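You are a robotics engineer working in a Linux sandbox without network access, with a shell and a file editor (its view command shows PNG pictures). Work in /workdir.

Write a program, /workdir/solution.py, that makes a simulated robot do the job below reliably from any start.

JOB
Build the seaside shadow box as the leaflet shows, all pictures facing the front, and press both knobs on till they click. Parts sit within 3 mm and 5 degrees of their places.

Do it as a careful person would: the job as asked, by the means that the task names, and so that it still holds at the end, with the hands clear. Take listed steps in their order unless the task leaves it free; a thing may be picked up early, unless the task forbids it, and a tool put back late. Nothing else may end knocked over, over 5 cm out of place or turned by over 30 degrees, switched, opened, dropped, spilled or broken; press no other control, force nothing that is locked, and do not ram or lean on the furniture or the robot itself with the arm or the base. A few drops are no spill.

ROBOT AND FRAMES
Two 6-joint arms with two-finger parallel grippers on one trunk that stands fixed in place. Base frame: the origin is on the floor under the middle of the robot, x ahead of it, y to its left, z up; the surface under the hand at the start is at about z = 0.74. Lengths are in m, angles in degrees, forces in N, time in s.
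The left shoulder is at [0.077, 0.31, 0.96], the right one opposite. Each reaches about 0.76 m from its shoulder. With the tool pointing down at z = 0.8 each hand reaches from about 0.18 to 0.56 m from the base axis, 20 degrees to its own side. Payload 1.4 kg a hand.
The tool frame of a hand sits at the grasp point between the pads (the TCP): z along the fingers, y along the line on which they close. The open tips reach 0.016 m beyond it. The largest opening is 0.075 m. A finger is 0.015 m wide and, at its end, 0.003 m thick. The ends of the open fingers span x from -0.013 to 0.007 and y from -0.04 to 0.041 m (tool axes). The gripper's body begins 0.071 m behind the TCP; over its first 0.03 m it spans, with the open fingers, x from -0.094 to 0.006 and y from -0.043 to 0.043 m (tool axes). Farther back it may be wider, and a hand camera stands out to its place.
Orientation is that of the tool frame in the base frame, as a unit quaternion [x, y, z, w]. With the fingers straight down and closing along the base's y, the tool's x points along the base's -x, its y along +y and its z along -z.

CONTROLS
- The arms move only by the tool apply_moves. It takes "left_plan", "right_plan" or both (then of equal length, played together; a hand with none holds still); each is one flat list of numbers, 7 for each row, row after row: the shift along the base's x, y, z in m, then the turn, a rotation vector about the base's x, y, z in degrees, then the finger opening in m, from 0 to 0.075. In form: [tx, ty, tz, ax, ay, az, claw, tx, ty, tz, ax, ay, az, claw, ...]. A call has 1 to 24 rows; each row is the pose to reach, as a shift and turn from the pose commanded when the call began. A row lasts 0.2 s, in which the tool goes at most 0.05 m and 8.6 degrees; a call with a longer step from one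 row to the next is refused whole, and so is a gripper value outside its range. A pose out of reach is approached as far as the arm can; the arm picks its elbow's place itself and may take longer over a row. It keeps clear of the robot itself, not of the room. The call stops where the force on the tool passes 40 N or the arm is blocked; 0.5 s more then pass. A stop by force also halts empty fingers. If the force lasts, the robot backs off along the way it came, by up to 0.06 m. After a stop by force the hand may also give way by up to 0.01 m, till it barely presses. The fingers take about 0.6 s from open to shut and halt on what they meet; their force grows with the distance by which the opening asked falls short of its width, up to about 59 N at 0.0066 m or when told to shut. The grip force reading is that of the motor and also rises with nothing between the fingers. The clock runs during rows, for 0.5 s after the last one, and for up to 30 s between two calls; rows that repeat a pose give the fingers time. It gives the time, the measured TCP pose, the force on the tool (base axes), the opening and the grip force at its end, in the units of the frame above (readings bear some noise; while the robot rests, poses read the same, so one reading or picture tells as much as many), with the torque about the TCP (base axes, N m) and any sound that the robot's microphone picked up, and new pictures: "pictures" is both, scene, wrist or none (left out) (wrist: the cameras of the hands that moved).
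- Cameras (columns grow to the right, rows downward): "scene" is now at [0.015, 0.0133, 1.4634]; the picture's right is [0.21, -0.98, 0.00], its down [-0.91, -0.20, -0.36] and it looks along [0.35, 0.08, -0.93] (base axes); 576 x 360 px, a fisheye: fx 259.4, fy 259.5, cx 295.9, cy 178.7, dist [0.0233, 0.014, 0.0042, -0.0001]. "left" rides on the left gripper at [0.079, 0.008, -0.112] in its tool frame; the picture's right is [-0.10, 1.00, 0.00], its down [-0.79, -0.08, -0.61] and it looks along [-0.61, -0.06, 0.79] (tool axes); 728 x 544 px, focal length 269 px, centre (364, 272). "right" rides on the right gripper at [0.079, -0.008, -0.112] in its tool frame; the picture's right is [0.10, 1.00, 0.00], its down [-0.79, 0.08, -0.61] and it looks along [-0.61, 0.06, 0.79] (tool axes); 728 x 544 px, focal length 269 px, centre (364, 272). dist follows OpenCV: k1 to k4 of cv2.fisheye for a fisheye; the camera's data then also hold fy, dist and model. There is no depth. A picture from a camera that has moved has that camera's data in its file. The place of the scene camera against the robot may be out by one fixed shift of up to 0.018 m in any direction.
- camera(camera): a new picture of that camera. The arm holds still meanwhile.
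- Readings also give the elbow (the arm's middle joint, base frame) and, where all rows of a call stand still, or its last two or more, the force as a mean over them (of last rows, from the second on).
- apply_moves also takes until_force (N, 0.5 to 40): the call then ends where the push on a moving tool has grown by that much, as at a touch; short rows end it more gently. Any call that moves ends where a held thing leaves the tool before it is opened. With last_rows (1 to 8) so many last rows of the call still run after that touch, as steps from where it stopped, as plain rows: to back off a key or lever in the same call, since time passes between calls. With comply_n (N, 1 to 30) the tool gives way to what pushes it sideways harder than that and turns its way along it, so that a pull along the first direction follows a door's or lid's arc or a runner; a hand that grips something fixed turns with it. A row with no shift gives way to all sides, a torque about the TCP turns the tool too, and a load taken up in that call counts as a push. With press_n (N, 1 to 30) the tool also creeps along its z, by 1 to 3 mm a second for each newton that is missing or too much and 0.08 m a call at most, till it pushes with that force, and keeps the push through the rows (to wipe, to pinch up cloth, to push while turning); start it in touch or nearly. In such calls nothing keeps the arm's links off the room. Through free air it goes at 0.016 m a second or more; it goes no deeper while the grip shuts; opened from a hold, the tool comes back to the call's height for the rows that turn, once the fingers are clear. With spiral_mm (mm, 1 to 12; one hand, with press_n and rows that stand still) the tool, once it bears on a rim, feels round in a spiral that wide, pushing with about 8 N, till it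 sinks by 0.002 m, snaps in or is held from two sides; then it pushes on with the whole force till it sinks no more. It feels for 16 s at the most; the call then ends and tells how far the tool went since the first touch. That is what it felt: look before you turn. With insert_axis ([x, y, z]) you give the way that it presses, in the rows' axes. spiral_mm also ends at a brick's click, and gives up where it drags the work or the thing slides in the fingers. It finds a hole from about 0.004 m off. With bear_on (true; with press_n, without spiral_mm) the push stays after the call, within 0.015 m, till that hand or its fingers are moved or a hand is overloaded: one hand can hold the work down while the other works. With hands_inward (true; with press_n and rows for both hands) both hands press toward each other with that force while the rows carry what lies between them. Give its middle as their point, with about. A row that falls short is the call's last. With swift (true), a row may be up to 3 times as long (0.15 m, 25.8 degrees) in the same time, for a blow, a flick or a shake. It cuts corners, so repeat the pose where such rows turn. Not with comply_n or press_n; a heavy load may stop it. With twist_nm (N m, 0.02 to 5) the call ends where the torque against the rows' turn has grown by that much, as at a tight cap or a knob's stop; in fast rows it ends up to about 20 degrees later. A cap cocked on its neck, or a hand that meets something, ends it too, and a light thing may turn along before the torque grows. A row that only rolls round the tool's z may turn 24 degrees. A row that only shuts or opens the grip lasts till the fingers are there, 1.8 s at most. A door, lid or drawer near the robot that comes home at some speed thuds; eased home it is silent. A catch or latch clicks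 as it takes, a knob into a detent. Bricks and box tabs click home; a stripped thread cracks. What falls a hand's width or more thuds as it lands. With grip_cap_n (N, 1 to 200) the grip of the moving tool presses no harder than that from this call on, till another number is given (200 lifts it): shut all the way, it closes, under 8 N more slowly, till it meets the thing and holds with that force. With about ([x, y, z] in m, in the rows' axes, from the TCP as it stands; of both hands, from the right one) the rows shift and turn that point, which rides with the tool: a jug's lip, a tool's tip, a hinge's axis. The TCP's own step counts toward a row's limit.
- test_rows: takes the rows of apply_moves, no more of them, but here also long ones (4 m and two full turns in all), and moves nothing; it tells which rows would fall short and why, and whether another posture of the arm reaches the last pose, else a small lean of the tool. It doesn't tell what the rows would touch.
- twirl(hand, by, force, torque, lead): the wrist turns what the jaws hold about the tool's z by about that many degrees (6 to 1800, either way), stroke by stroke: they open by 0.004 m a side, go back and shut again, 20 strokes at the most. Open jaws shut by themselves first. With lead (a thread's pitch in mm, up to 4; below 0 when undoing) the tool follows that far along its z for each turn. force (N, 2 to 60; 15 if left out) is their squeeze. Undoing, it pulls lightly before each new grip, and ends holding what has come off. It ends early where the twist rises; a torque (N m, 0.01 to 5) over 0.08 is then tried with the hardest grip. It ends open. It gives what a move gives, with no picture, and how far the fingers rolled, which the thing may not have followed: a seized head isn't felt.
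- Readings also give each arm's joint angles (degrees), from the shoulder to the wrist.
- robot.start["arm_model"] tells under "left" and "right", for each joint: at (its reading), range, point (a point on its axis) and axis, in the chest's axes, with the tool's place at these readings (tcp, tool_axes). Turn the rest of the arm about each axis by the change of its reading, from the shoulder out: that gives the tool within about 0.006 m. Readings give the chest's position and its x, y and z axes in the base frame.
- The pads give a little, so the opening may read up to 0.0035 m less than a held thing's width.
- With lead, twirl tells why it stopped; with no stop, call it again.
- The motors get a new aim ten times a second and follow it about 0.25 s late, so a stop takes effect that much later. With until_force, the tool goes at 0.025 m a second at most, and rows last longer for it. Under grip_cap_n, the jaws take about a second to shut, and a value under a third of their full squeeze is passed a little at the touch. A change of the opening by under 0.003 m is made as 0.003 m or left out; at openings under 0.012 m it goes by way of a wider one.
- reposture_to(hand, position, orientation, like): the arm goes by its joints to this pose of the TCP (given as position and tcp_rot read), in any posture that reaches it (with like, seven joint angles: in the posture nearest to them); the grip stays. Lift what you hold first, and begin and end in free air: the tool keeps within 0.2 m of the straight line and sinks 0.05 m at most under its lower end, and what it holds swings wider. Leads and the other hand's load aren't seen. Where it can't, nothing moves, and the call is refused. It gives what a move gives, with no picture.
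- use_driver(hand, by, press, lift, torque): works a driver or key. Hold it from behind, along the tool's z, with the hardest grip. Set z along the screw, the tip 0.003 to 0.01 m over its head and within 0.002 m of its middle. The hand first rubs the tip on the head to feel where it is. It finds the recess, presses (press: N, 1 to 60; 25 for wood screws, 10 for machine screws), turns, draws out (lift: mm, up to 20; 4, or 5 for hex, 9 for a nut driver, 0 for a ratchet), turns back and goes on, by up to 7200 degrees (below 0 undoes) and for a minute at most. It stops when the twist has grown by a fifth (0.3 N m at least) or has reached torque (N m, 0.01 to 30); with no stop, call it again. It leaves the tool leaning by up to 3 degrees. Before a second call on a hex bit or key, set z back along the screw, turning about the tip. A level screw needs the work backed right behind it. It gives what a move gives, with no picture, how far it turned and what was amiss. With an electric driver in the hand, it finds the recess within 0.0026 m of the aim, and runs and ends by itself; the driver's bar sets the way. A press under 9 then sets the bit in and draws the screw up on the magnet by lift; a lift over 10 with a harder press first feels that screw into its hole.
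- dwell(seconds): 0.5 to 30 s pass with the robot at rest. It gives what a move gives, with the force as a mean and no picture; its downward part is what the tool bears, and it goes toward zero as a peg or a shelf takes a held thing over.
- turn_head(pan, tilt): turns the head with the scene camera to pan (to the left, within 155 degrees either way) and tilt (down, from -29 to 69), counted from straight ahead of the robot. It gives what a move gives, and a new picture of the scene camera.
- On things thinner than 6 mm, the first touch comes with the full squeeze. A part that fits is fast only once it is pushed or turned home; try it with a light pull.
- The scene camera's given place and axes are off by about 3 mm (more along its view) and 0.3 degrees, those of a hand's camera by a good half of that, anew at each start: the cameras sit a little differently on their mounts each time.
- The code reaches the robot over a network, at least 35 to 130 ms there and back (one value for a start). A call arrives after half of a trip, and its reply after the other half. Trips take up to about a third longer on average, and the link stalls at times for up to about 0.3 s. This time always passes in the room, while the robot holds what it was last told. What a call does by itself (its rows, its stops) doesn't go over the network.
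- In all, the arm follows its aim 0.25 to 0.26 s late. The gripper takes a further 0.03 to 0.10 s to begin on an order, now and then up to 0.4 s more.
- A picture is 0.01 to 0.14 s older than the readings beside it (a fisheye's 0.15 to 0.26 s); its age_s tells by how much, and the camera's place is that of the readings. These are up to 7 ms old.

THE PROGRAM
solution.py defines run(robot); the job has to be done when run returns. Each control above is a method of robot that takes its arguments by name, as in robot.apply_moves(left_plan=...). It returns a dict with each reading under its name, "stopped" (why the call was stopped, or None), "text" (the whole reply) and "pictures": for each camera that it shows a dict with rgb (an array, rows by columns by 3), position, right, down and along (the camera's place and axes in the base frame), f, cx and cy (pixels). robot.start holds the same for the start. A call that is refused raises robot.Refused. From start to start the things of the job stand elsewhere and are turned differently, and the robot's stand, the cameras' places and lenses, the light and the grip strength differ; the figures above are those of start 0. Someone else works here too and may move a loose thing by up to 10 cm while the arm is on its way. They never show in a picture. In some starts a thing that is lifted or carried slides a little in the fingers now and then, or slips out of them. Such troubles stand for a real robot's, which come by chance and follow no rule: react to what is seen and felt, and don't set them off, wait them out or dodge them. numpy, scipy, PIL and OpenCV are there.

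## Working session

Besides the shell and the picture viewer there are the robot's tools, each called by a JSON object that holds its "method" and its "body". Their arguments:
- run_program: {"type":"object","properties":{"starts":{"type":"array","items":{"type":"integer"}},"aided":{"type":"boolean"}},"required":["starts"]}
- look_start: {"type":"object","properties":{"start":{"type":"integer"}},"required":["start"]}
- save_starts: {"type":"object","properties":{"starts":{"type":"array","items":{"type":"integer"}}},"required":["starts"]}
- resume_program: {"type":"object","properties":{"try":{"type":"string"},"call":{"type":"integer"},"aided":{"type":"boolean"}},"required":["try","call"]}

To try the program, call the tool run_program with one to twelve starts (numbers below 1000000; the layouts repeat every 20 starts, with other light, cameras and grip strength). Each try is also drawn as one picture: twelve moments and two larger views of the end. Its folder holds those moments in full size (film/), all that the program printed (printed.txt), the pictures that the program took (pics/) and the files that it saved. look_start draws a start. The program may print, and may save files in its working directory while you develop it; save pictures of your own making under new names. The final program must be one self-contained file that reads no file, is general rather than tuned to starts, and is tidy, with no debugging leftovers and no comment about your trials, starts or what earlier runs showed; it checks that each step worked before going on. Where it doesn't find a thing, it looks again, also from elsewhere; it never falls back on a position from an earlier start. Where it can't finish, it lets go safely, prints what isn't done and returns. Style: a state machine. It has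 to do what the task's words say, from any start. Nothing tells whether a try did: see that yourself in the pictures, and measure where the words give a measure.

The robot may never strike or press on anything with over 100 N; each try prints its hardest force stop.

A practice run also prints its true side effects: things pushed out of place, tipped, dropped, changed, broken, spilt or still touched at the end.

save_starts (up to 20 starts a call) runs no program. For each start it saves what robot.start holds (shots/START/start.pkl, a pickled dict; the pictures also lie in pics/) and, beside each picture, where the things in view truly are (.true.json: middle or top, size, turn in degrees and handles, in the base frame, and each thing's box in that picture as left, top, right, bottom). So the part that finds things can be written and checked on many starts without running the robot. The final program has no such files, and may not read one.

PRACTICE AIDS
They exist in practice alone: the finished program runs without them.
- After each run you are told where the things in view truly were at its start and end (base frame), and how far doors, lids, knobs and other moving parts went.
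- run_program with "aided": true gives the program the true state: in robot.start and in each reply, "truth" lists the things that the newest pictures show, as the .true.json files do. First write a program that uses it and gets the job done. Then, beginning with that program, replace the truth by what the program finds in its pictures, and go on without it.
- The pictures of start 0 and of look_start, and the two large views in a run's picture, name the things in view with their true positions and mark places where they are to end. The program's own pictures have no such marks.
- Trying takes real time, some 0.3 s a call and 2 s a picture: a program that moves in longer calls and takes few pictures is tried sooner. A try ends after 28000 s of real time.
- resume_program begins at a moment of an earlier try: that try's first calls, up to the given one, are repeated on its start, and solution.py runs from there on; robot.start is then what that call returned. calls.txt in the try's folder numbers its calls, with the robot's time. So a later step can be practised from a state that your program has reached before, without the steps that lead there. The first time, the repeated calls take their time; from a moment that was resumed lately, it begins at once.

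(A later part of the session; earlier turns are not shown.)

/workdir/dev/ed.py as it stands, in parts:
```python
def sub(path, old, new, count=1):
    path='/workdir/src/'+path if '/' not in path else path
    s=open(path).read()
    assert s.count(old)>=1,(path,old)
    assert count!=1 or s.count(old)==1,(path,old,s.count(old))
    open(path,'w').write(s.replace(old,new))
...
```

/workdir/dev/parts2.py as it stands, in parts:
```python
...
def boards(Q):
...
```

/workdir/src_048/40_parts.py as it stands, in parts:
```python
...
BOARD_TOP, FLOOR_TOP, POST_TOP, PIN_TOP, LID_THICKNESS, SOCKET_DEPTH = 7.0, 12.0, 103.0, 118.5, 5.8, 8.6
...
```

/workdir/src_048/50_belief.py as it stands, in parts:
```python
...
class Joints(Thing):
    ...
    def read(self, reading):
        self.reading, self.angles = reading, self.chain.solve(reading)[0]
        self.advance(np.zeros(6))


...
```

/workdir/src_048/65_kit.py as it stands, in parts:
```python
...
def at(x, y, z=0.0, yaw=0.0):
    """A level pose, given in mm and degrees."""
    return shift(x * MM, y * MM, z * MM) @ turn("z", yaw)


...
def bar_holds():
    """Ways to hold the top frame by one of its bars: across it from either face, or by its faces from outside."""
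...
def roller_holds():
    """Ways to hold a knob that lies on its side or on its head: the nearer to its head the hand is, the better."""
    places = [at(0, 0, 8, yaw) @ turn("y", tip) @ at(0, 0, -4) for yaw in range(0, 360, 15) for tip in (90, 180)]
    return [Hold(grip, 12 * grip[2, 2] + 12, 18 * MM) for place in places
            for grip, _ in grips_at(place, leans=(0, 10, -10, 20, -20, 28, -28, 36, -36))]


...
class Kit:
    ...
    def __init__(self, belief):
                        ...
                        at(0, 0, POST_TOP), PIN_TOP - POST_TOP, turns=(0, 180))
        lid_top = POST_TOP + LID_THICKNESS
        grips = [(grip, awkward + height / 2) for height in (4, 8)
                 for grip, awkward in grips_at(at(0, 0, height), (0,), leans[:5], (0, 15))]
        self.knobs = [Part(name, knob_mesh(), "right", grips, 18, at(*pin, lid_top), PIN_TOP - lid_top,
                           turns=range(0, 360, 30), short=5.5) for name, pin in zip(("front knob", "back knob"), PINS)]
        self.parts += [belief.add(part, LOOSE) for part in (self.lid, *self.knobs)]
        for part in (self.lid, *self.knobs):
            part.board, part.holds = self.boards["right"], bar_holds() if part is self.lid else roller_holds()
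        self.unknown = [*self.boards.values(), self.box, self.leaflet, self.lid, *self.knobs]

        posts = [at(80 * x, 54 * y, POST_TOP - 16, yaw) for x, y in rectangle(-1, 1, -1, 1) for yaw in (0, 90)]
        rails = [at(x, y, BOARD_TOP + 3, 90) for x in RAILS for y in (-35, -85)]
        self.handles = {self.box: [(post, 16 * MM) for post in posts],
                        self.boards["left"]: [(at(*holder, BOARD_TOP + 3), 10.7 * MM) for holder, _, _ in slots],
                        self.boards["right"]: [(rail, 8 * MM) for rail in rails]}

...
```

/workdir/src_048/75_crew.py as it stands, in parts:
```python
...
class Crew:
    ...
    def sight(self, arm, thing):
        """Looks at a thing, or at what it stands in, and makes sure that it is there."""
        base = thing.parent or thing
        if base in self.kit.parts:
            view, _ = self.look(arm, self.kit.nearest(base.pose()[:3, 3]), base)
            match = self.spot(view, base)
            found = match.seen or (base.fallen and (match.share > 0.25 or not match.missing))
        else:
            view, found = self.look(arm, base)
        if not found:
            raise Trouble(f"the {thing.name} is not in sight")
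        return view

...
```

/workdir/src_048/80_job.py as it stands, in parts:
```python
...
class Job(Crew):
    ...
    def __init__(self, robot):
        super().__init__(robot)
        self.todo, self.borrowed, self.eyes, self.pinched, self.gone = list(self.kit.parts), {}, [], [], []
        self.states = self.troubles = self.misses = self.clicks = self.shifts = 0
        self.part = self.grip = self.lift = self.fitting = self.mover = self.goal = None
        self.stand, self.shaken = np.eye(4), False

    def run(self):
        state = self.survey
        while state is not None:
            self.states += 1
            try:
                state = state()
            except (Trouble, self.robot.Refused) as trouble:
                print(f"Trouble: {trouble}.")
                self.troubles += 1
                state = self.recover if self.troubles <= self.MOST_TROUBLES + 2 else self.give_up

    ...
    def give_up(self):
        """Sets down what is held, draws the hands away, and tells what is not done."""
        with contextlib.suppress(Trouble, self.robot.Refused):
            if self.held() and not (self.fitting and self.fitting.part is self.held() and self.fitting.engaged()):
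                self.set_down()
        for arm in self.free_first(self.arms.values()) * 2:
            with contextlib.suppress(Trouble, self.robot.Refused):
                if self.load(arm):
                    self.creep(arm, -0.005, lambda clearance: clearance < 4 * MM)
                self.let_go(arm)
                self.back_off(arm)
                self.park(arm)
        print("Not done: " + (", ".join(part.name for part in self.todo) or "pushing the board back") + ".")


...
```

View /workdir/v/a.png

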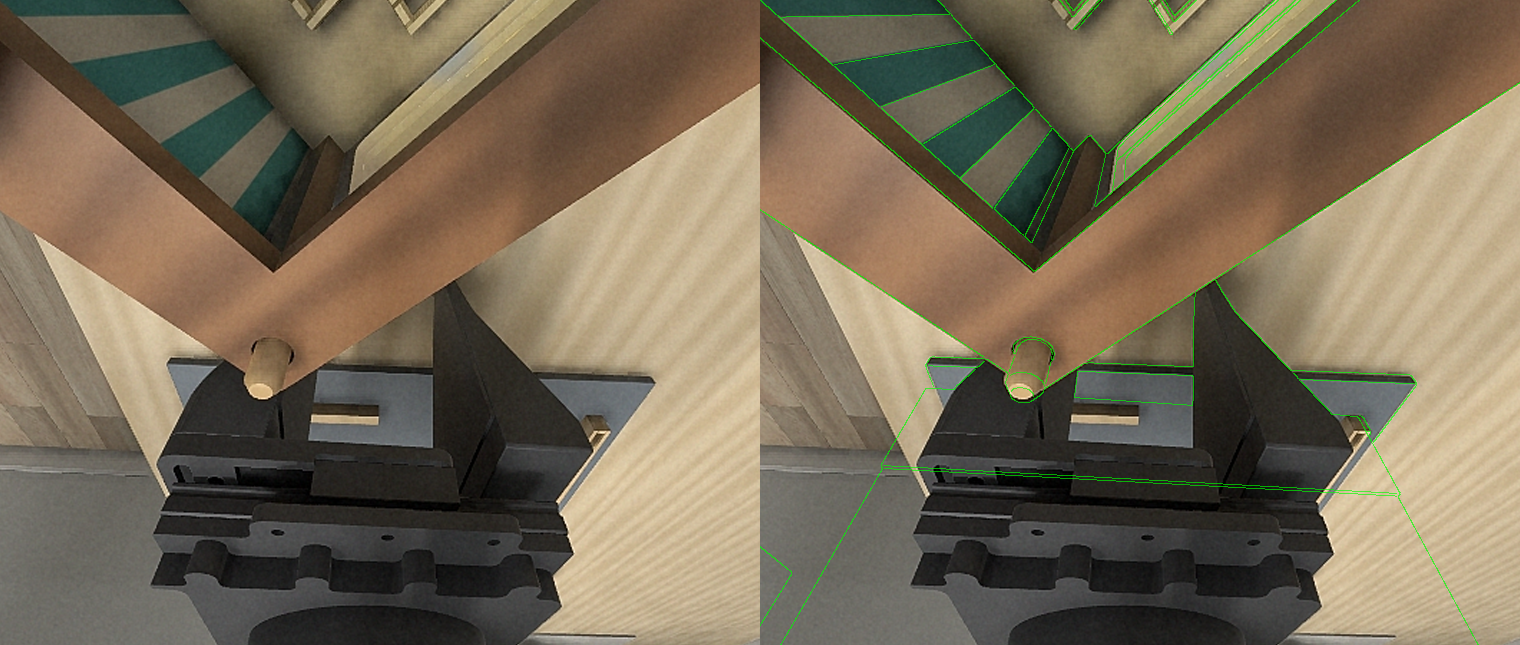

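```bash
cd /workdir; sed -n 1,30p src/55_view.py; cat > /tmp/e.py <<'E'
exec(open('/workdir/dev/ed.py').read())
sub('75_crew.py','found = match.seen or (base.fallen and (match.share > 0.25 or not match.missing))','found = match.seen or not match.missing or (base.fallen and match.share > 0.25)')
sub('75_crew.py','"""Looks at a thing, or at what it stands in, and makes sure that it is there."""','"""Looks at a thing, or at what it stands in, and makes sure that it is there. A loose part may be hidden."""')
sub('65_kit.py','''            part.board, part.holds = self.boards["right"], bar_holds() if part is self.lid else roller_holds()
''','''            part.board, part.holder = self.boards["right"], at(0, -60, BOARD_TOP)
            part.holds = bar_holds() if part is self.lid else roller_holds()
''')
sub('80_job.py','''        self.stand, self.shaken = np.eye(4), False

    def run''','''        self.stand, self.shaken, self.mishaps = np.eye(4), False, (Trouble, robot.Refused, ValueError)

    def run''')
sub('80_job.py','except (Trouble, self.robot.Refused) as trouble:','except self.mishaps as trouble:')
sub('80_job.py','contextlib.suppress(Trouble, self.robot.Refused)','contextlib.suppress(*self.mishaps)',2)
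E
python3 /tmp/e.py; awk 'length>120' src/*.py; grep -n "Refused\|def run\|Traceback\|traceback" dev/dbg.py; ./build.sh dev/dbg.py
```

```text
# ---------------------------------------------------------------------------
# Seeing: fitting the belief to one picture, and searching it for a thing
# ---------------------------------------------------------------------------
class Match:
    """How well a thing's edges lay on a picture: the number of points, and the share that agreed."""

    def __init__(self, agreement=()):
        self.agreement, self.count = agreement, len(agreement)
        self.share = float(np.mean(agreement)) if self.count else 0.0
        self.seen = self.count >= 10 and self.share >= 0.4
        self.clear = self.seen and self.share >= 0.55
        self.missing = self.count >= 20 and not self.seen


def pooled(matches):
    return Match(np.concatenate([match.agreement for match in matches]))


def overall(matches):
    """The share of all the matched things' points that agreed."""
    return pooled(matches.values()).share


def witnessed(matches, thing):
    """A thing's Match. If it lies in deep shadow, the things that ride on it may tell better that it is there."""
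    together = pooled([match for other, match in matches.items() if other.rides_on(thing)])
    return together if together.share > matches[thing].share and matches[thing].share > 0.15 else matches[thing]


class View:
4:import pickle, time, traceback
19:    def __init__(s, robot): s.r = robot; s.start = robot.start; s.Refused = robot.Refused
128:def run(robot):
140:    except Exception: log(traceback.format_exc()); print(traceback.format_exc()[-600:])
3350 solution.py
```

```bash
cd /workdir; rm -rf src_049; cp -r src src_049
```

```text
(no output)
```

{"method": "run_program", "body": {"starts": [272,273,274,275,276,277,278,279,280,281,282,283], "aided": true}}

```text
start 272: the program crashed; ended at 1145 s after 558 calls; force stops 0; side effects: none; picture: runs/049_start272/film.png
truly, at the start (base frame, m): shadow box frame middle [0.496, -0.003, 0.8], turned -161.0 degrees; surf cutout middle [0.34, 0.369, 0.76], turned -88.0 degrees; beach hut cutout middle [0.345, 0.222, 0.77], turned -88.0 degrees; boat cutout middle [0.4, 0.224, 0.778], turned -88.0 degrees; wave cutout middle [0.395, 0.371, 0.765], turned -88.0 degrees; pier cutout middle [0.455, 0.386, 0.778], turned -88.0 degrees; lighthouse cutout middle [0.461, 0.216, 0.791], turned -88.0 degrees; big wheel cutout middle [0.458, 0.296, 0.791], turned -88.0 degrees; striped side panel middle [0.53, 0.38, 0.792], turned -88.0 degrees; striped side panel middle [0.535, 0.248, 0.792], turned -88.0 degrees; sky panel middle [0.531, -0.314, 0.792], turned -93.0 degrees; clear pane middle [0.476, -0.311, 0.792], turned -93.0 degrees; top frame middle [0.316, -0.233, 0.765], turned 9.0 degrees; corner knob middle [0.323, -0.437, 0.756], turned -93.0 degrees; corner knob middle [0.372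, -0.457, 0.756], turned -25.0 degrees; cutout board middle [0.447, 0.311, 0.75], turned -88.0 degrees
truly, at the end (base frame, m): shadow box frame middle [0.38, -0.013, 0.8], turned -128.0 degrees; surf cutout middle [0.352, 0.01, 0.766], turned -128.0 degrees; beach hut cutout middle [0.389, 0.026, 0.776], turned -128.0 degrees; boat cutout middle [0.343, -0.032, 0.784], turned -129.0 degrees; wave cutout middle [0.381, -0.013, 0.771], turned -128.0 degrees; pier cutout middle [0.415, 0.0, 0.784], turned -128.0 degrees; lighthouse cutout middle [0.366, -0.064, 0.797], turned -128.0 degrees; big wheel cutout middle [0.407, -0.039, 0.797], turned -128.0 degrees; striped side panel middle [0.328, -0.077, 0.798], turned 141.0 degrees; striped side panel middle [0.431, 0.052, 0.798], turned -38.0 degrees; sky panel middle [0.424, -0.048, 0.798], turned -128.0 degrees; clear pane middle [0.336, 0.022, 0.798], turned -128.0 degrees; top frame middle [0.38, -0.014, 0.858], turned 52.0 degrees; corner knob middle [0.373, -0.11, 0.859], turned 48.0 degrees; corner knob middle [0.387, 0.084, 0.859], turned 27.0 degrees; panel board middle [0.414, -0.337, 0.75], turned -93.0 degrees
The shadow box is built, and both knobs have clicked.
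left: 0 real 1173 s
Traceback (most recent call last):
  File "solution.py", line 3350, in run
    pickle.dump(dict(drives=DRIVES, looks=SNAPS, states=STATES, start={k: v for k, v in spy.start.items() if k != "pictures"}), open("snaps.pkl", "wb"))
    ~~~~~~~~~~~^^^^^^^^^^^^^^^^^^^^^^^^^^^^^^^^^^^^^^^^^^^^^^^^^^^^^^^^^^^^^^^^^^^^^^^^^^^^^^^^^^^^^^^^^^^^^^^^^^^^^^^^^^^^^^^^^^^^^^^^^^^^^^^^^^^^^^^^^
_pickle.PicklingError: Can't pickle <class '<run_path>.Trouble'>: import of module '<run_path>' failed

start 273: the program crashed; ended at 1146 s after 575 calls; force stops 0; side effects: none; picture: runs/049_start273/film.png
truly, at the start (base frame, m): shadow box frame middle [0.45, 0.073, 0.8], turned -158.0 degrees; surf cutout middle [0.321, 0.386, 0.76], turned -87.0 degrees; beach hut cutout middle [0.328, 0.239, 0.77], turned -87.0 degrees; boat cutout middle [0.383, 0.242, 0.778], turned -87.0 degrees; wave cutout middle [0.376, 0.389, 0.765], turned -87.0 degrees; pier cutout middle [0.436, 0.404, 0.778], turned -87.0 degrees; lighthouse cutout middle [0.444, 0.235, 0.791], turned -87.0 degrees; big wheel cutout middle [0.44, 0.314, 0.791], turned -87.0 degrees; striped side panel middle [0.511, 0.399, 0.792], turned -87.0 degrees; striped side panel middle [0.517, 0.267, 0.792], turned -87.0 degrees; sky panel middle [0.517, -0.189, 0.792], turned -91.0 degrees; clear pane middle [0.462, -0.189, 0.792], turned -91.0 degrees; top frame middle [0.298, -0.149, 0.765], turned 84.0 degrees; corner knob middle [0.316, -0.322, 0.756], turned -91.0 degrees; corner knob middle [0.41, -0.307, 0.756], turned -78.0 degrees; panel board middle [0.402, -0.218, 0.75], turned -91.0 degrees
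truly, at the end (base frame, m): shadow box frame middle [0.338, 0.055, 0.8], turned -97.0 degrees; surf cutout middle [0.303, 0.059, 0.766], turned -97.0 degrees; beach hut cutout middle [0.326, 0.093, 0.776], turned -97.0 degrees; boat cutout middle [0.317, 0.02, 0.784], turned -97.0 degrees; wave cutout middle [0.339, 0.055, 0.771], turned -97.0 degrees; pier cutout middle [0.361, 0.085, 0.784], turned -97.0 degrees; lighthouse cutout middle [0.354, 0.005, 0.797], turned -97.0 degrees; big wheel cutout middle [0.375, 0.047, 0.797], turned -97.0 degrees; striped side panel middle [0.329, -0.027, 0.798], turned 173.0 degrees; striped side panel middle [0.348, 0.137, 0.798], turned -7.0 degrees; sky panel middle [0.394, 0.048, 0.798], turned -97.0 degrees; clear pane middle [0.283, 0.062, 0.798], turned -97.0 degrees; top frame middle [0.339, 0.055, 0.858], turned 83.0 degrees; corner knob middle [0.383, -0.032, 0.859], turned 52.0 degrees; corner knob middle [0.294, 0.141, 0.859], turned 4.0 degrees; cutout board middle [0.429, 0.329, 0.75], turned -87.0 degrees
The shadow box is built, and both knobs have clicked.
left: 0 real 1166 s
Traceback (most recent call last):
  File "solution.py", line 3350, in run
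    pickle.dump(dict(drives=DRIVES, looks=SNAPS, states=STATES, start={k: v for k, v in spy.start.items() if k != "pictures"}), open("snaps.pkl", "wb"))
    ~~~~~~~~~~~^^^^^^^^^^^^^^^^^^^^^^^^^^^^^^^^^^^^^^^^^^^^^^^^^^^^^^^^^^^^^^^^^^^^^^^^^^^^^^^^^^^^^^^^^^^^^^^^^^^^^^^^^^^^^^^^^^^^^^^^^^^^^^^^^^^^^^^^^
_pickle.PicklingError: Can't pickle <class '<run_path>.Trouble'>: import of module '<run_path>' failed

start 274: the program crashed; ended at 1196 s after 608 calls; force stops 0; side effects: none; picture: runs/049_start274/film.png
truly, at the start (base frame, m): shadow box frame middle [0.458, -0.132, 0.8], turned 50.0 degrees; surf cutout middle [0.327, 0.278, 0.76], turned -92.0 degrees; beach hut cutout middle [0.321, 0.131, 0.77], turned -92.0 degrees; boat cutout middle [0.376, 0.129, 0.778], turned -92.0 degrees; wave cutout middle [0.382, 0.276, 0.765], turned -92.0 degrees; pier cutout middle [0.442, 0.286, 0.778], turned -92.0 degrees; lighthouse cutout middle [0.435, 0.116, 0.791], turned -92.0 degrees; big wheel cutout middle [0.439, 0.196, 0.791], turned -92.0 degrees; striped side panel middle [0.517, 0.274, 0.792], turned -92.0 degrees; striped side panel middle [0.512, 0.142, 0.792], turned -92.0 degrees; sky panel middle [0.538, -0.412, 0.792], turned -88.0 degrees; clear pane middle [0.483, -0.414, 0.792], turned -88.0 degrees; top frame middle [0.308, -0.432, 0.767], turned 80.0 degrees; corner knob middle [0.444, -0.566, 0.756], turned -177.0 degrees; corner knob middle [0.495, -0.546, 0.756], turned 161.0 degrees; panel board middle [0.424, -0.446, 0.75], turned -88.0 degrees
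truly, at the end (base frame, m): shadow box frame middle [0.353, -0.056, 0.8], turned 53.0 degrees; surf cutout middle [0.382, -0.077, 0.766], turned 53.0 degrees; beach hut cutout middle [0.345, -0.094, 0.776], turned 53.0 degrees; boat cutout middle [0.389, -0.036, 0.784], turned 53.0 degrees; wave cutout middle [0.352, -0.055, 0.771], turned 53.0 degrees; pier cutout middle [0.319, -0.069, 0.784], turned 53.0 degrees; lighthouse cutout middle [0.365, -0.005, 0.797], turned 53.0 degrees; big wheel cutout middle [0.326, -0.03, 0.797], turned 53.0 degrees; striped side panel middle [0.403, 0.01, 0.798], turned -37.0 degrees; striped side panel middle [0.303, -0.121, 0.798], turned -37.0 degrees; sky panel middle [0.308, -0.021, 0.798], turned 53.0 degrees; clear pane middle [0.398, -0.089, 0.798], turned 53.0 degrees; top frame middle [0.353, -0.055, 0.858], turned -127.0 degrees; corner knob middle [0.358, 0.042, 0.859], turned 86.0 degrees; corner knob middle [0.348, -0.153, 0.859], turned -147.0 degrees; panel board middle [0.424, -0.446, 0.75], turned -88.0 degrees
The shadow box is built, and both knobs have clicked.
left: 0 real 1266 s
Traceback (most recent call last):
  File "solution.py", line 3350, in run
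    pickle.dump(dict(drives=DRIVES, looks=SNAPS, states=STATES, start={k: v for k, v in spy.start.items() if k != "pictures"}), open("snaps.pkl", "wb"))
    ~~~~~~~~~~~^^^^^^^^^^^^^^^^^^^^^^^^^^^^^^^^^^^^^^^^^^^^^^^^^^^^^^^^^^^^^^^^^^^^^^^^^^^^^^^^^^^^^^^^^^^^^^^^^^^^^^^^^^^^^^^^^^^^^^^^^^^^^^^^^^^^^^^^^
_pickle.PicklingError: Can't pickle <class '<run_path>.Trouble'>: import of module '<run_path>' failed

start 275: the program crashed; ended at 1215 s after 593 calls; force stops 0; side effects: none; picture: runs/049_start275/film.png
truly, at the start (base frame, m): shadow box frame middle [0.511, -0.025, 0.8], turned -19.0 degrees; surf cutout middle [0.372, 0.322, 0.76], turned -87.0 degrees; beach hut cutout middle [0.38, 0.175, 0.77], turned -87.0 degrees; boat cutout middle [0.435, 0.178, 0.778], turned -87.0 degrees; wave cutout middle [0.427, 0.324, 0.765], turned -87.0 degrees; pier cutout middle [0.487, 0.34, 0.778], turned -87.0 degrees; lighthouse cutout middle [0.495, 0.171, 0.791], turned -87.0 degrees; big wheel cutout middle [0.491, 0.25, 0.791], turned -87.0 degrees; striped side panel middle [0.562, 0.335, 0.792], turned -87.0 degrees; striped side panel middle [0.569, 0.203, 0.792], turned -87.0 degrees; sky panel middle [0.605, -0.3, 0.792], turned -90.0 degrees; clear pane middle [0.55, -0.3, 0.792], turned -90.0 degrees; top frame middle [0.407, -0.244, 0.761], turned -6.0 degrees; corner knob middle [0.412, -0.416, 0.756], turned -23.0 degrees; corner knob middle [0.566, -0.418, 0.756], turned 48.0 degrees; panel board middle [0.49, -0.33, 0.75], turned -90.0 degrees
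truly, at the end (base frame, m): shadow box frame middle [0.414, -0.009, 0.8], turned -119.0 degrees; surf cutout middle [0.383, 0.009, 0.766], turned -119.0 degrees; beach hut cutout middle [0.417, 0.031, 0.776], turned -119.0 degrees; boat cutout middle [0.381, -0.034, 0.784], turned -119.0 degrees; wave cutout middle [0.415, -0.01, 0.771], turned -119.0 degrees; pier cutout middle [0.446, 0.01, 0.784], turned -119.0 degrees; lighthouse cutout middle [0.409, -0.061, 0.797], turned -119.0 degrees; big wheel cutout middle [0.445, -0.03, 0.797], turned -119.0 degrees; striped side panel middle [0.374, -0.081, 0.798], turned 151.0 degrees; striped side panel middle [0.454, 0.063, 0.798], turned -29.0 degrees; sky panel middle [0.463, -0.036, 0.798], turned -119.0 degrees; clear pane middle [0.365, 0.018, 0.798], turned -119.0 degrees; top frame middle [0.414, -0.009, 0.858], turned 61.0 degrees; corner knob middle [0.423, -0.106, 0.859], turned 128.0 degrees; panel board middle [0.456, -0.33, 0.75], turned -90.0 degrees; cutout board middle [0.48, 0.265, 0.75], turned -87.0 degrees
The shadow box is built, and both knobs have clicked.
left: 0 real 1288 s
Traceback (most recent call last):
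  File "solution.py", line 3350, in run
    pickle.dump(dict(drives=DRIVES, looks=SNAPS, states=STATES, start={k: v for k, v in spy.start.items() if k != "pictures"}), open("snaps.pkl", "wb"))
    ~~~~~~~~~~~^^^^^^^^^^^^^^^^^^^^^^^^^^^^^^^^^^^^^^^^^^^^^^^^^^^^^^^^^^^^^^^^^^^^^^^^^^^^^^^^^^^^^^^^^^^^^^^^^^^^^^^^^^^^^^^^^^^^^^^^^^^^^^^^^^^^^^^^^
_pickle.PicklingError: Can't pickle <class '<run_path>.Trouble'>: import of module '<run_path>' failed

start 276: the program crashed; ended at 1262 s after 585 calls; force stops 0; side effects: none; picture: runs/049_start276/film.png
truly, at the start (base frame, m): shadow box frame middle [0.494, -0.031, 0.8], turned -92.0 degrees; surf cutout middle [0.339, 0.338, 0.76], turned -94.0 degrees; beach hut cutout middle [0.328, 0.191, 0.77], turned -94.0 degrees; boat cutout middle [0.383, 0.187, 0.778], turned -94.0 degrees; wave cutout middle [0.393, 0.334, 0.765], turned -94.0 degrees; pier cutout middle [0.454, 0.342, 0.778], turned -94.0 degrees; lighthouse cutout middle [0.442, 0.173, 0.791], turned -94.0 degrees; big wheel cutout middle [0.448, 0.253, 0.791], turned -94.0 degrees; striped side panel middle [0.528, 0.328, 0.792], turned -94.0 degrees; striped side panel middle [0.519, 0.196, 0.792], turned -94.0 degrees; sky panel middle [0.531, -0.339, 0.792], turned -93.0 degrees; clear pane middle [0.476, -0.337, 0.792], turned -93.0 degrees; top frame middle [0.356, -0.332, 0.77], turned -93.0 degrees; corner knob middle [0.381, -0.448, 0.756], turned 53.0 degrees; corner knob middle [0.425, -0.452, 0.756], turned -111.0 degrees; panel board middle [0.415, -0.364, 0.75], turned -93.0 degrees
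truly, at the end (base frame, m): shadow box frame middle [0.364, -0.014, 0.8], turned -120.0 degrees; surf cutout middle [0.333, 0.004, 0.766], turned -121.0 degrees; beach hut cutout middle [0.368, 0.025, 0.776], turned -120.0 degrees; boat cutout middle [0.33, -0.038, 0.784], turned -120.0 degrees; wave cutout middle [0.365, -0.015, 0.771], turned -121.0 degrees; pier cutout middle [0.397, 0.004, 0.784], turned -120.0 degrees; lighthouse cutout middle [0.358, -0.066, 0.797], turned -120.0 degrees; big wheel cutout middle [0.394, -0.037, 0.797], turned -120.0 degrees; striped side panel middle [0.323, -0.085, 0.798], turned 150.0 degrees; striped side panel middle [0.406, 0.056, 0.798], turned -30.0 degrees; sky panel middle [0.413, -0.043, 0.798], turned -120.0 degrees; clear pane middle [0.315, 0.014, 0.798], turned -120.0 degrees; top frame middle [0.364, -0.015, 0.858], turned 60.0 degrees; corner knob middle [0.358, 0.083, 0.859], turned 143.0 degrees; corner knob middle [0.37, -0.111, 0.859], turned -51.0 degrees; panel board middle [0.415, -0.364, 0.75], turned -93.0 degrees
The shadow box is built, and both knobs have clicked.
left: 0 real 1236 s
Traceback (most recent call last):
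  File "solution.py", line 3350, in run
    pickle.dump(dict(drives=DRIVES, looks=SNAPS, states=STATES, start={k: v for k, v in spy.start.items() if k != "pictures"}), open("snaps.pkl", "wb"))
    ~~~~~~~~~~~^^^^^^^^^^^^^^^^^^^^^^^^^^^^^^^^^^^^^^^^^^^^^^^^^^^^^^^^^^^^^^^^^^^^^^^^^^^^^^^^^^^^^^^^^^^^^^^^^^^^^^^^^^^^^^^^^^^^^^^^^^^^^^^^^^^^^^^^^
_pickle.PicklingError: Can't pickle <class '<run_path>.Trouble'>: import of module '<run_path>' failed

start 277: the program crashed; ended at 1158 s after 578 calls; force stops 0; side effects: none; picture: runs/049_start277/film.png
truly, at the start (base frame, m): shadow box frame middle [0.458, -0.071, 0.8], turned -119.0 degrees; surf cutout middle [0.334, 0.277, 0.76], turned -96.0 degrees; beach hut cutout middle [0.319, 0.131, 0.77], turned -96.0 degrees; boat cutout middle [0.374, 0.125, 0.778], turned -96.0 degrees; wave cutout middle [0.389, 0.272, 0.765], turned -96.0 degrees; pier cutout middle [0.45, 0.279, 0.778], turned -96.0 degrees; lighthouse cutout middle [0.433, 0.109, 0.791], turned -96.0 degrees; big wheel cutout middle [0.441, 0.189, 0.791], turned -96.0 degrees; striped side panel middle [0.523, 0.262, 0.792], turned -96.0 degrees; striped side panel middle [0.51, 0.131, 0.792], turned -96.0 degrees; sky panel middle [0.528, -0.359, 0.792], turned -85.0 degrees; clear pane middle [0.473, -0.363, 0.792], turned -85.0 degrees; top frame middle [0.336, -0.359, 0.77], turned -120.0 degrees; corner knob middle [0.451, -0.494, 0.756], turned -152.0 degrees; corner knob middle [0.521, -0.501, 0.756], turned 177.0 degrees; panel board middle [0.416, -0.398, 0.75], turned -85.0 degrees
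truly, at the end (base frame, m): shadow box frame middle [0.346, -0.053, 0.8], turned -120.0 degrees; surf cutout middle [0.315, -0.035, 0.766], turned -120.0 degrees; beach hut cutout middle [0.35, -0.013, 0.776], turned -119.0 degrees; boat cutout middle [0.313, -0.077, 0.784], turned -120.0 degrees; wave cutout middle [0.347, -0.054, 0.771], turned -120.0 degrees; pier cutout middle [0.379, -0.034, 0.784], turned -120.0 degrees; lighthouse cutout middle [0.341, -0.105, 0.797], turned -120.0 degrees; big wheel cutout middle [0.377, -0.075, 0.797], turned -120.0 degrees; striped side panel middle [0.306, -0.125, 0.798], turned 150.0 degrees; striped side panel middle [0.388, 0.018, 0.798], turned -30.0 degrees; sky panel middle [0.395, -0.081, 0.798], turned -120.0 degrees; clear pane middle [0.298, -0.025, 0.798], turned -120.0 degrees; top frame middle [0.346, -0.054, 0.858], turned -120.0 degrees; corner knob middle [0.339, 0.044, 0.859], turned 119.0 degrees; corner knob middle [0.354, -0.15, 0.859], turned 57.0 degrees; panel board middle [0.416, -0.398, 0.75], turned -85.0 degrees
The shadow box is built, and both knobs have clicked.
left: 0 real 1252 s
Traceback (most recent call last):
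  File "solution.py", line 3350, in run
    pickle.dump(dict(drives=DRIVES, looks=SNAPS, states=STATES, start={k: v for k, v in spy.start.items() if k != "pictures"}), open("snaps.pkl", "wb"))
    ~~~~~~~~~~~^^^^^^^^^^^^^^^^^^^^^^^^^^^^^^^^^^^^^^^^^^^^^^^^^^^^^^^^^^^^^^^^^^^^^^^^^^^^^^^^^^^^^^^^^^^^^^^^^^^^^^^^^^^^^^^^^^^^^^^^^^^^^^^^^^^^^^^^^
_pickle.PicklingError: Can't pickle <class '<run_path>.Trouble'>: import of module '<run_path>' failed

start 278: the program crashed; ended at 1076 s after 537 calls; force stops 0; side effects: none; picture: runs/049_start278/film.png
truly, at the start (base frame, m): shadow box frame middle [0.37, -0.02, 0.8], turned -5.0 degrees; surf cutout middle [0.285, 0.354, 0.76], turned -94.0 degrees; beach hut cutout middle [0.273, 0.207, 0.77], turned -94.0 degrees; boat cutout middle [0.328, 0.203, 0.778], turned -94.0 degrees; wave cutout middle [0.339, 0.349, 0.765], turned -94.0 degrees; pier cutout middle [0.4, 0.358, 0.778], turned -94.0 degrees; lighthouse cutout middle [0.387, 0.188, 0.791], turned -94.0 degrees; big wheel cutout middle [0.393, 0.268, 0.791], turned -94.0 degrees; striped side panel middle [0.474, 0.343, 0.792], turned -94.0 degrees; striped side panel middle [0.464, 0.211, 0.792], turned -94.0 degrees; sky panel middle [0.491, -0.32, 0.792], turned -81.0 degrees; clear pane middle [0.437, -0.329, 0.792], turned -81.0 degrees; top frame middle [0.281, -0.322, 0.767], turned -167.0 degrees; corner knob middle [0.34, -0.473, 0.756], turned 116.0 degrees; corner knob middle [0.41, -0.478, 0.756], turned 69.0 degrees; cutout board middle [0.384, 0.284, 0.75], turned -94.0 degrees
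truly, at the end (base frame, m): shadow box frame middle [0.369, -0.02, 0.8], turned -6.0 degrees; surf cutout middle [0.366, -0.056, 0.766], turned -6.0 degrees; beach hut cutout middle [0.332, -0.033, 0.776], turned -6.0 degrees; boat cutout middle [0.406, -0.04, 0.784], turned -6.0 degrees; wave cutout middle [0.37, -0.019, 0.771], turned -6.0 degrees; pier cutout middle [0.34, 0.002, 0.784], turned -6.0 degrees; lighthouse cutout middle [0.42, -0.003, 0.797], turned -6.0 degrees; big wheel cutout middle [0.377, 0.017, 0.797], turned -6.0 degrees; striped side panel middle [0.451, -0.028, 0.798], turned 84.0 degrees; striped side panel middle [0.287, -0.011, 0.798], turned -96.0 degrees; sky panel middle [0.375, 0.036, 0.798], turned -5.0 degrees; clear pane middle [0.364, -0.075, 0.798], turned -5.0 degrees; top frame middle [0.369, -0.019, 0.858], turned 174.0 degrees; corner knob middle [0.455, 0.027, 0.859], turned 111.0 degrees; corner knob middle [0.284, -0.066, 0.859], turned -28.0 degrees; panel board middle [0.382, -0.368, 0.75], turned -81.0 degrees
Trouble: the front knob is not in sight.
The shadow box is built, and both knobs have clicked.
left: 0 real 1107 s
Traceback (most recent call last):
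  File "solution.py", line 3350, in run
    pickle.dump(dict(drives=DRIVES, looks=SNAPS, states=STATES, start={k: v for k, v in spy.start.items() if k != "pictures"}), open("snaps.pkl", "wb"))
    ~~~~~~~~~~~^^^^^^^^^^^^^^^^^^^^^^^^^^^^^^^^^^^^^^^^^^^^^^^^^^^^^^^^^^^^^^^^^^^^^^^^^^^^^^^^^^^^^^^^^^^^^^^^^^^^^^^^^^^^^^^^^^^^^^^^^^^^^^^^^^^^^^^^^
_pickle.PicklingError: Can't pickle <class '<run_path>.Trouble'>: import of module '<run_path>' failed

start 279: the program crashed; ended at 1233 s after 620 calls; force stops 0; side effects: none; picture: runs/049_start279/film.png
truly, at the start (base frame, m): shadow box frame middle [0.584, 0.059, 0.8], turned -89.0 degrees; surf cutout middle [0.393, 0.393, 0.76], turned -90.0 degrees; beach hut cutout middle [0.392, 0.246, 0.77], turned -90.0 degrees; boat cutout middle [0.447, 0.245, 0.778], turned -90.0 degrees; wave cutout middle [0.448, 0.392, 0.765], turned -90.0 degrees; pier cutout middle [0.508, 0.405, 0.778], turned -90.0 degrees; lighthouse cutout middle [0.507, 0.235, 0.791], turned -90.0 degrees; big wheel cutout middle [0.508, 0.315, 0.791], turned -90.0 degrees; striped side panel middle [0.582, 0.264, 0.792], turned -90.0 degrees; sky panel middle [0.575, -0.234, 0.792], turned -92.0 degrees; clear pane middle [0.52, -0.232, 0.792], turned -92.0 degrees; top frame middle [0.384, -0.154, 0.761], turned 173.0 degrees; corner knob middle [0.43, -0.353, 0.756], turned 103.0 degrees; corner knob middle [0.52, -0.37, 0.756], turned -56.0 degrees; panel board middle [0.459, -0.26, 0.75], turned -92.0 degrees; cutout board middle [0.498, 0.33, 0.75], turned -90.0 degrees
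truly, at the end (base frame, m): shadow box frame middle [0.377, 0.034, 0.8], turned -90.0 degrees; surf cutout middle [0.341, 0.034, 0.766], turned -90.0 degrees; beach hut cutout middle [0.36, 0.07, 0.776], turned -90.0 degrees; boat cutout middle [0.36, -0.003, 0.784], turned -90.0 degrees; wave cutout middle [0.378, 0.034, 0.771], turned -90.0 degrees; pier cutout middle [0.396, 0.066, 0.784], turned -90.0 degrees; lighthouse cutout middle [0.398, -0.014, 0.797], turned -90.0 degrees; big wheel cutout middle [0.414, 0.03, 0.797], turned -90.0 degrees; striped side panel middle [0.377, -0.048, 0.798], turned 180.0 degrees; striped side panel middle [0.377, 0.117, 0.798], turned 0.0 degrees; sky panel middle [0.433, 0.034, 0.798], turned -90.0 degrees; clear pane middle [0.32, 0.034, 0.798], turned -90.0 degrees; top frame middle [0.377, 0.034, 0.858], turned -90.0 degrees; corner knob middle [0.323, 0.115, 0.859], turned 133.0 degrees; cutout board middle [0.472, 0.33, 0.75], turned -90.0 degrees; panel board middle [0.435, -0.26, 0.75], turned -93.0 degrees
The shadow box is built, and both knobs have clicked.
left: 0 real 1247 s
Traceback (most recent call last):
  File "solution.py", line 3350, in run
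    pickle.dump(dict(drives=DRIVES, looks=SNAPS, states=STATES, start={k: v for k, v in spy.start.items() if k != "pictures"}), open("snaps.pkl", "wb"))
    ~~~~~~~~~~~^^^^^^^^^^^^^^^^^^^^^^^^^^^^^^^^^^^^^^^^^^^^^^^^^^^^^^^^^^^^^^^^^^^^^^^^^^^^^^^^^^^^^^^^^^^^^^^^^^^^^^^^^^^^^^^^^^^^^^^^^^^^^^^^^^^^^^^^^
_pickle.PicklingError: Can't pickle <class '<run_path>.Trouble'>: import of module '<run_path>' failed

start 280: the program crashed; ended at 1159 s after 568 calls; force stops 0; side effects: none; picture: runs/049_start280/film.png
truly, at the start (base frame, m): shadow box frame middle [0.357, -0.117, 0.8], turned 119.0 degrees; surf cutout middle [0.278, 0.306, 0.76], turned -92.0 degrees; beach hut cutout middle [0.274, 0.159, 0.77], turned -92.0 degrees; boat cutout middle [0.329, 0.157, 0.778], turned -92.0 degrees; wave cutout middle [0.333, 0.304, 0.765], turned -92.0 degrees; pier cutout middle [0.394, 0.316, 0.778], turned -92.0 degrees; lighthouse cutout middle [0.389, 0.146, 0.791], turned -92.0 degrees; big wheel cutout middle [0.391, 0.226, 0.791], turned -92.0 degrees; striped side panel middle [0.468, 0.305, 0.792], turned -92.0 degrees; striped side panel middle [0.465, 0.173, 0.792], turned -92.0 degrees; sky panel middle [0.501, -0.368, 0.792], turned -91.0 degrees; clear pane middle [0.446, -0.367, 0.792], turned -91.0 degrees; top frame middle [0.304, -0.344, 0.77], turned 141.0 degrees; corner knob middle [0.301, -0.481, 0.756], turned 65.0 degrees; corner knob middle [0.464, -0.497, 0.756], turned 167.0 degrees; cutout board middle [0.382, 0.241, 0.75], turned -92.0 degrees
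truly, at the end (base frame, m): shadow box frame middle [0.331, -0.055, 0.8], turned 38.0 degrees; surf cutout middle [0.354, -0.083, 0.766], turned 38.0 degrees; beach hut cutout middle [0.314, -0.091, 0.776], turned 38.0 degrees; boat cutout middle [0.372, -0.045, 0.784], turned 38.0 degrees; wave cutout middle [0.331, -0.054, 0.771], turned 38.0 degrees; pier cutout middle [0.294, -0.06, 0.784], turned 38.0 degrees; lighthouse cutout middle [0.356, -0.009, 0.797], turned 38.0 degrees; big wheel cutout middle [0.312, -0.024, 0.797], turned 38.0 degrees; striped side panel middle [0.396, -0.004, 0.798], turned 128.0 degrees; striped side panel middle [0.267, -0.107, 0.798], turned -52.0 degrees; sky panel middle [0.297, -0.011, 0.798], turned 39.0 degrees; clear pane middle [0.366, -0.099, 0.798], turned 38.0 degrees; top frame middle [0.332, -0.055, 0.858], turned -142.0 degrees; corner knob middle [0.361, 0.038, 0.859], turned -106.0 degrees; corner knob middle [0.302, -0.148, 0.859], turned -127.0 degrees; panel board middle [0.385, -0.396, 0.75], turned -91.0 degrees
The shadow box is built, and both knobs have clicked.
left: 0 real 1196 s
Traceback (most recent call last):
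  File "solution.py", line 3350, in run
    pickle.dump(dict(drives=DRIVES, looks=SNAPS, states=STATES, start={k: v for k, v in spy.start.items() if k != "pictures"}), open("snaps.pkl", "wb"))
    ~~~~~~~~~~~^^^^^^^^^^^^^^^^^^^^^^^^^^^^^^^^^^^^^^^^^^^^^^^^^^^^^^^^^^^^^^^^^^^^^^^^^^^^^^^^^^^^^^^^^^^^^^^^^^^^^^^^^^^^^^^^^^^^^^^^^^^^^^^^^^^^^^^^^
_pickle.PicklingError: Can't pickle <class '<run_path>.Trouble'>: import of module '<run_path>' failed

start 281: the program crashed; ended at 1160 s after 567 calls; force stops 0; side effects: none; picture: runs/049_start281/film.png
truly, at the start (base frame, m): shadow box frame middle [0.527, -0.14, 0.8], turned -23.0 degrees; surf cutout middle [0.389, 0.238, 0.76], turned -92.0 degrees; beach hut cutout middle [0.384, 0.091, 0.77], turned -92.0 degrees; boat cutout middle [0.439, 0.09, 0.778], turned -92.0 degrees; wave cutout middle [0.444, 0.237, 0.765], turned -92.0 degrees; pier cutout middle [0.504, 0.248, 0.778], turned -92.0 degrees; lighthouse cutout middle [0.499, 0.078, 0.791], turned -92.0 degrees; big wheel cutout middle [0.502, 0.158, 0.791], turned -92.0 degrees; striped side panel middle [0.579, 0.236, 0.792], turned -92.0 degrees; striped side panel middle [0.575, 0.104, 0.792], turned -92.0 degrees; sky panel middle [0.594, -0.396, 0.792], turned -83.0 degrees; clear pane middle [0.539, -0.402, 0.792], turned -83.0 degrees; top frame middle [0.409, -0.392, 0.769], turned -29.0 degrees; corner knob middle [0.411, -0.553, 0.756], turned -83.0 degrees; corner knob middle [0.459, -0.538, 0.756], turned 110.0 degrees; panel board middle [0.483, -0.439, 0.75], turned -83.0 degrees
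truly, at the end (base frame, m): shadow box frame middle [0.396, -0.053, 0.8], turned 0.0 degrees; surf cutout middle [0.397, -0.089, 0.766], turned 0.0 degrees; beach hut cutout middle [0.36, -0.07, 0.776], turned 0.0 degrees; boat cutout middle [0.434, -0.069, 0.784], turned 0.0 degrees; wave cutout middle [0.396, -0.051, 0.771], turned 0.0 degrees; pier cutout middle [0.364, -0.034, 0.784], turned 0.0 degrees; lighthouse cutout middle [0.444, -0.031, 0.797], turned 0.0 degrees; big wheel cutout middle [0.4, -0.015, 0.797], turned 0.0 degrees; striped side panel middle [0.478, -0.052, 0.798], turned -90.0 degrees; striped side panel middle [0.314, -0.053, 0.798], turned -90.0 degrees; sky panel middle [0.396, 0.004, 0.798], turned 1.0 degrees; clear pane middle [0.397, -0.109, 0.798], turned 1.0 degrees; top frame middle [0.396, -0.052, 0.858], turned 0.0 degrees; corner knob middle [0.316, -0.108, 0.859], turned 7.0 degrees; panel board middle [0.483, -0.439, 0.75], turned -83.0 degrees
The shadow box is built, and both knobs have clicked.
left: 0 real 1227 s
Traceback (most recent call last):
  File "solution.py", line 3350, in run
    pickle.dump(dict(drives=DRIVES, looks=SNAPS, states=STATES, start={k: v for k, v in spy.start.items() if k != "pictures"}), open("snaps.pkl", "wb"))
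    ~~~~~~~~~~~^^^^^^^^^^^^^^^^^^^^^^^^^^^^^^^^^^^^^^^^^^^^^^^^^^^^^^^^^^^^^^^^^^^^^^^^^^^^^^^^^^^^^^^^^^^^^^^^^^^^^^^^^^^^^^^^^^^^^^^^^^^^^^^^^^^^^^^^^
_pickle.PicklingError: Can't pickle <class '<run_path>.Trouble'>: import of module '<run_path>' failed

start 282: the program crashed; ended at 1210 s after 597 calls; force stops 0; side effects: none; picture: runs/049_start282/film.png
truly, at the start (base frame, m): shadow box frame middle [0.378, -0.082, 0.8], turned -69.0 degrees; surf cutout middle [0.231, 0.247, 0.76], turned -88.0 degrees; beach hut cutout middle [0.236, 0.1, 0.77], turned -88.0 degrees; boat cutout middle [0.291, 0.102, 0.778], turned -88.0 degrees; wave cutout middle [0.286, 0.249, 0.765], turned -88.0 degrees; pier cutout middle [0.346, 0.264, 0.778], turned -88.0 degrees; lighthouse cutout middle [0.351, 0.094, 0.791], turned -88.0 degrees; big wheel cutout middle [0.349, 0.174, 0.791], turned -88.0 degrees; striped side panel middle [0.421, 0.257, 0.792], turned -88.0 degrees; striped side panel middle [0.425, 0.125, 0.792], turned -88.0 degrees; sky panel middle [0.456, -0.392, 0.792], turned -92.0 degrees; clear pane middle [0.401, -0.39, 0.792], turned -92.0 degrees; top frame middle [0.294, -0.301, 0.761], turned -179.0 degrees; corner knob middle [0.309, -0.524, 0.756], turned -21.0 degrees; corner knob middle [0.417, -0.527, 0.756], turned -94.0 degrees; cutout board middle [0.338, 0.188, 0.75], turned -88.0 degrees
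truly, at the end (base frame, m): shadow box frame middle [0.316, -0.076, 0.8], turned 15.0 degrees; surf cutout middle [0.325, -0.111, 0.766], turned 15.0 degrees; beach hut cutout middle [0.286, -0.101, 0.776], turned 15.0 degrees; boat cutout middle [0.357, -0.082, 0.784], turned 15.0 degrees; wave cutout middle [0.316, -0.075, 0.771], turned 15.0 degrees; pier cutout middle [0.28, -0.065, 0.784], turned 15.0 degrees; lighthouse cutout middle [0.357, -0.043, 0.797], turned 15.0 degrees; big wheel cutout middle [0.311, -0.039, 0.797], turned 15.0 degrees; striped side panel middle [0.396, -0.055, 0.798], turned -75.0 degrees; striped side panel middle [0.237, -0.097, 0.798], turned -75.0 degrees; sky panel middle [0.301, -0.021, 0.798], turned 15.0 degrees; clear pane middle [0.33, -0.131, 0.798], turned 15.0 degrees; top frame middle [0.315, -0.075, 0.858], turned -165.0 degrees; corner knob middle [0.252, -0.149, 0.859], turned 23.0 degrees; corner knob middle [0.38, -0.002, 0.859], turned 162.0 degrees; panel board middle [0.34, -0.417, 0.75], turned -92.0 degrees
Trouble: the right arm was stopped: stopped in row 4 (right hand): the held thing left the tool; the commanded pose is now the measured one.
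The shadow box is built, and both knobs have clicked.
left: 0 real 1247 s
Traceback (most recent call last):
  File "solution.py", line 3350, in run
    pickle.dump(dict(drives=DRIVES, looks=SNAPS, states=STATES, start={k: v for k, v in spy.start.items() if k != "pictures"}), open("snaps.pkl", "wb"))
    ~~~~~~~~~~~^^^^^^^^^^^^^^^^^^^^^^^^^^^^^^^^^^^^^^^^^^^^^^^^^^^^^^^^^^^^^^^^^^^^^^^^^^^^^^^^^^^^^^^^^^^^^^^^^^^^^^^^^^^^^^^^^^^^^^^^^^^^^^^^^^^^^^^^^
_pickle.PicklingError: Can't pickle <class '<run_path>.Trouble'>: import of module '<run_path>' failed

start 283: the program crashed; ended at 1129 s after 550 calls; force stops 0; side effects: none; picture: runs/049_start283/film.png
truly, at the start (base frame, m): shadow box frame middle [0.444, -0.122, 0.8], turned -64.0 degrees; surf cutout middle [0.292, 0.251, 0.76], turned -89.0 degrees; beach hut cutout middle [0.295, 0.104, 0.77], turned -89.0 degrees; boat cutout middle [0.35, 0.105, 0.778], turned -89.0 degrees; wave cutout middle [0.347, 0.252, 0.765], turned -89.0 degrees; pier cutout middle [0.407, 0.266, 0.778], turned -89.0 degrees; lighthouse cutout middle [0.41, 0.096, 0.791], turned -89.0 degrees; big wheel cutout middle [0.409, 0.176, 0.791], turned -89.0 degrees; striped side panel middle [0.482, 0.259, 0.792], turned -89.0 degrees; striped side panel middle [0.485, 0.127, 0.792], turned -89.0 degrees; sky panel middle [0.474, -0.415, 0.792], turned -92.0 degrees; clear pane middle [0.419, -0.413, 0.792], turned -92.0 degrees; top frame middle [0.26, -0.4, 0.768], turned -23.0 degrees; corner knob middle [0.297, -0.55, 0.756], turned 101.0 degrees; corner knob middle [0.349, -0.563, 0.756], turned 125.0 degrees; panel board middle [0.358, -0.441, 0.75], turned -92.0 degrees
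truly, at the end (base frame, m): shadow box frame middle [0.318, -0.066, 0.8], turned -1.0 degrees; surf cutout middle [0.317, -0.102, 0.766], turned -1.0 degrees; beach hut cutout middle [0.282, -0.083, 0.776], turned -1.0 degrees; boat cutout middle [0.355, -0.084, 0.784], turned -1.0 degrees; wave cutout middle [0.318, -0.065, 0.771], turned -1.0 degrees; pier cutout middle [0.286, -0.047, 0.784], turned -1.0 degrees; lighthouse cutout middle [0.366, -0.046, 0.797], turned -1.0 degrees; big wheel cutout middle [0.322, -0.029, 0.797], turned -1.0 degrees; striped side panel middle [0.4, -0.068, 0.798], turned -91.0 degrees; striped side panel middle [0.235, -0.065, 0.798], turned -91.0 degrees; sky panel middle [0.319, -0.01, 0.798], turned -1.0 degrees; clear pane middle [0.316, -0.123, 0.798], turned -1.0 degrees; top frame middle [0.318, -0.067, 0.858], turned -1.0 degrees; corner knob middle [0.399, -0.014, 0.859], turned 41.0 degrees; corner knob middle [0.236, -0.119, 0.859], turned -175.0 degrees; panel board middle [0.358, -0.441, 0.75], turned -92.0 degrees
The shadow box is built, and both knobs have clicked.
left: 0 real 1163 s
Traceback (most recent call last):
  File "solution.py", line 3350, in run
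    pickle.dump(dict(drives=DRIVES, looks=SNAPS, states=STATES, start={k: v for k, v in spy.start.items() if k != "pictures"}), open("snaps.pkl", "wb"))
    ~~~~~~~~~~~^^^^^^^^^^^^^^^^^^^^^^^^^^^^^^^^^^^^^^^^^^^^^^^^^^^^^^^^^^^^^^^^^^^^^^^^^^^^^^^^^^^^^^^^^^^^^^^^^^^^^^^^^^^^^^^^^^^^^^^^^^^^^^^^^^^^^^^^^
_pickle.PicklingError: Can't pickle <class '<run_path>.Trouble'>: import of module '<run_path>' failed
```

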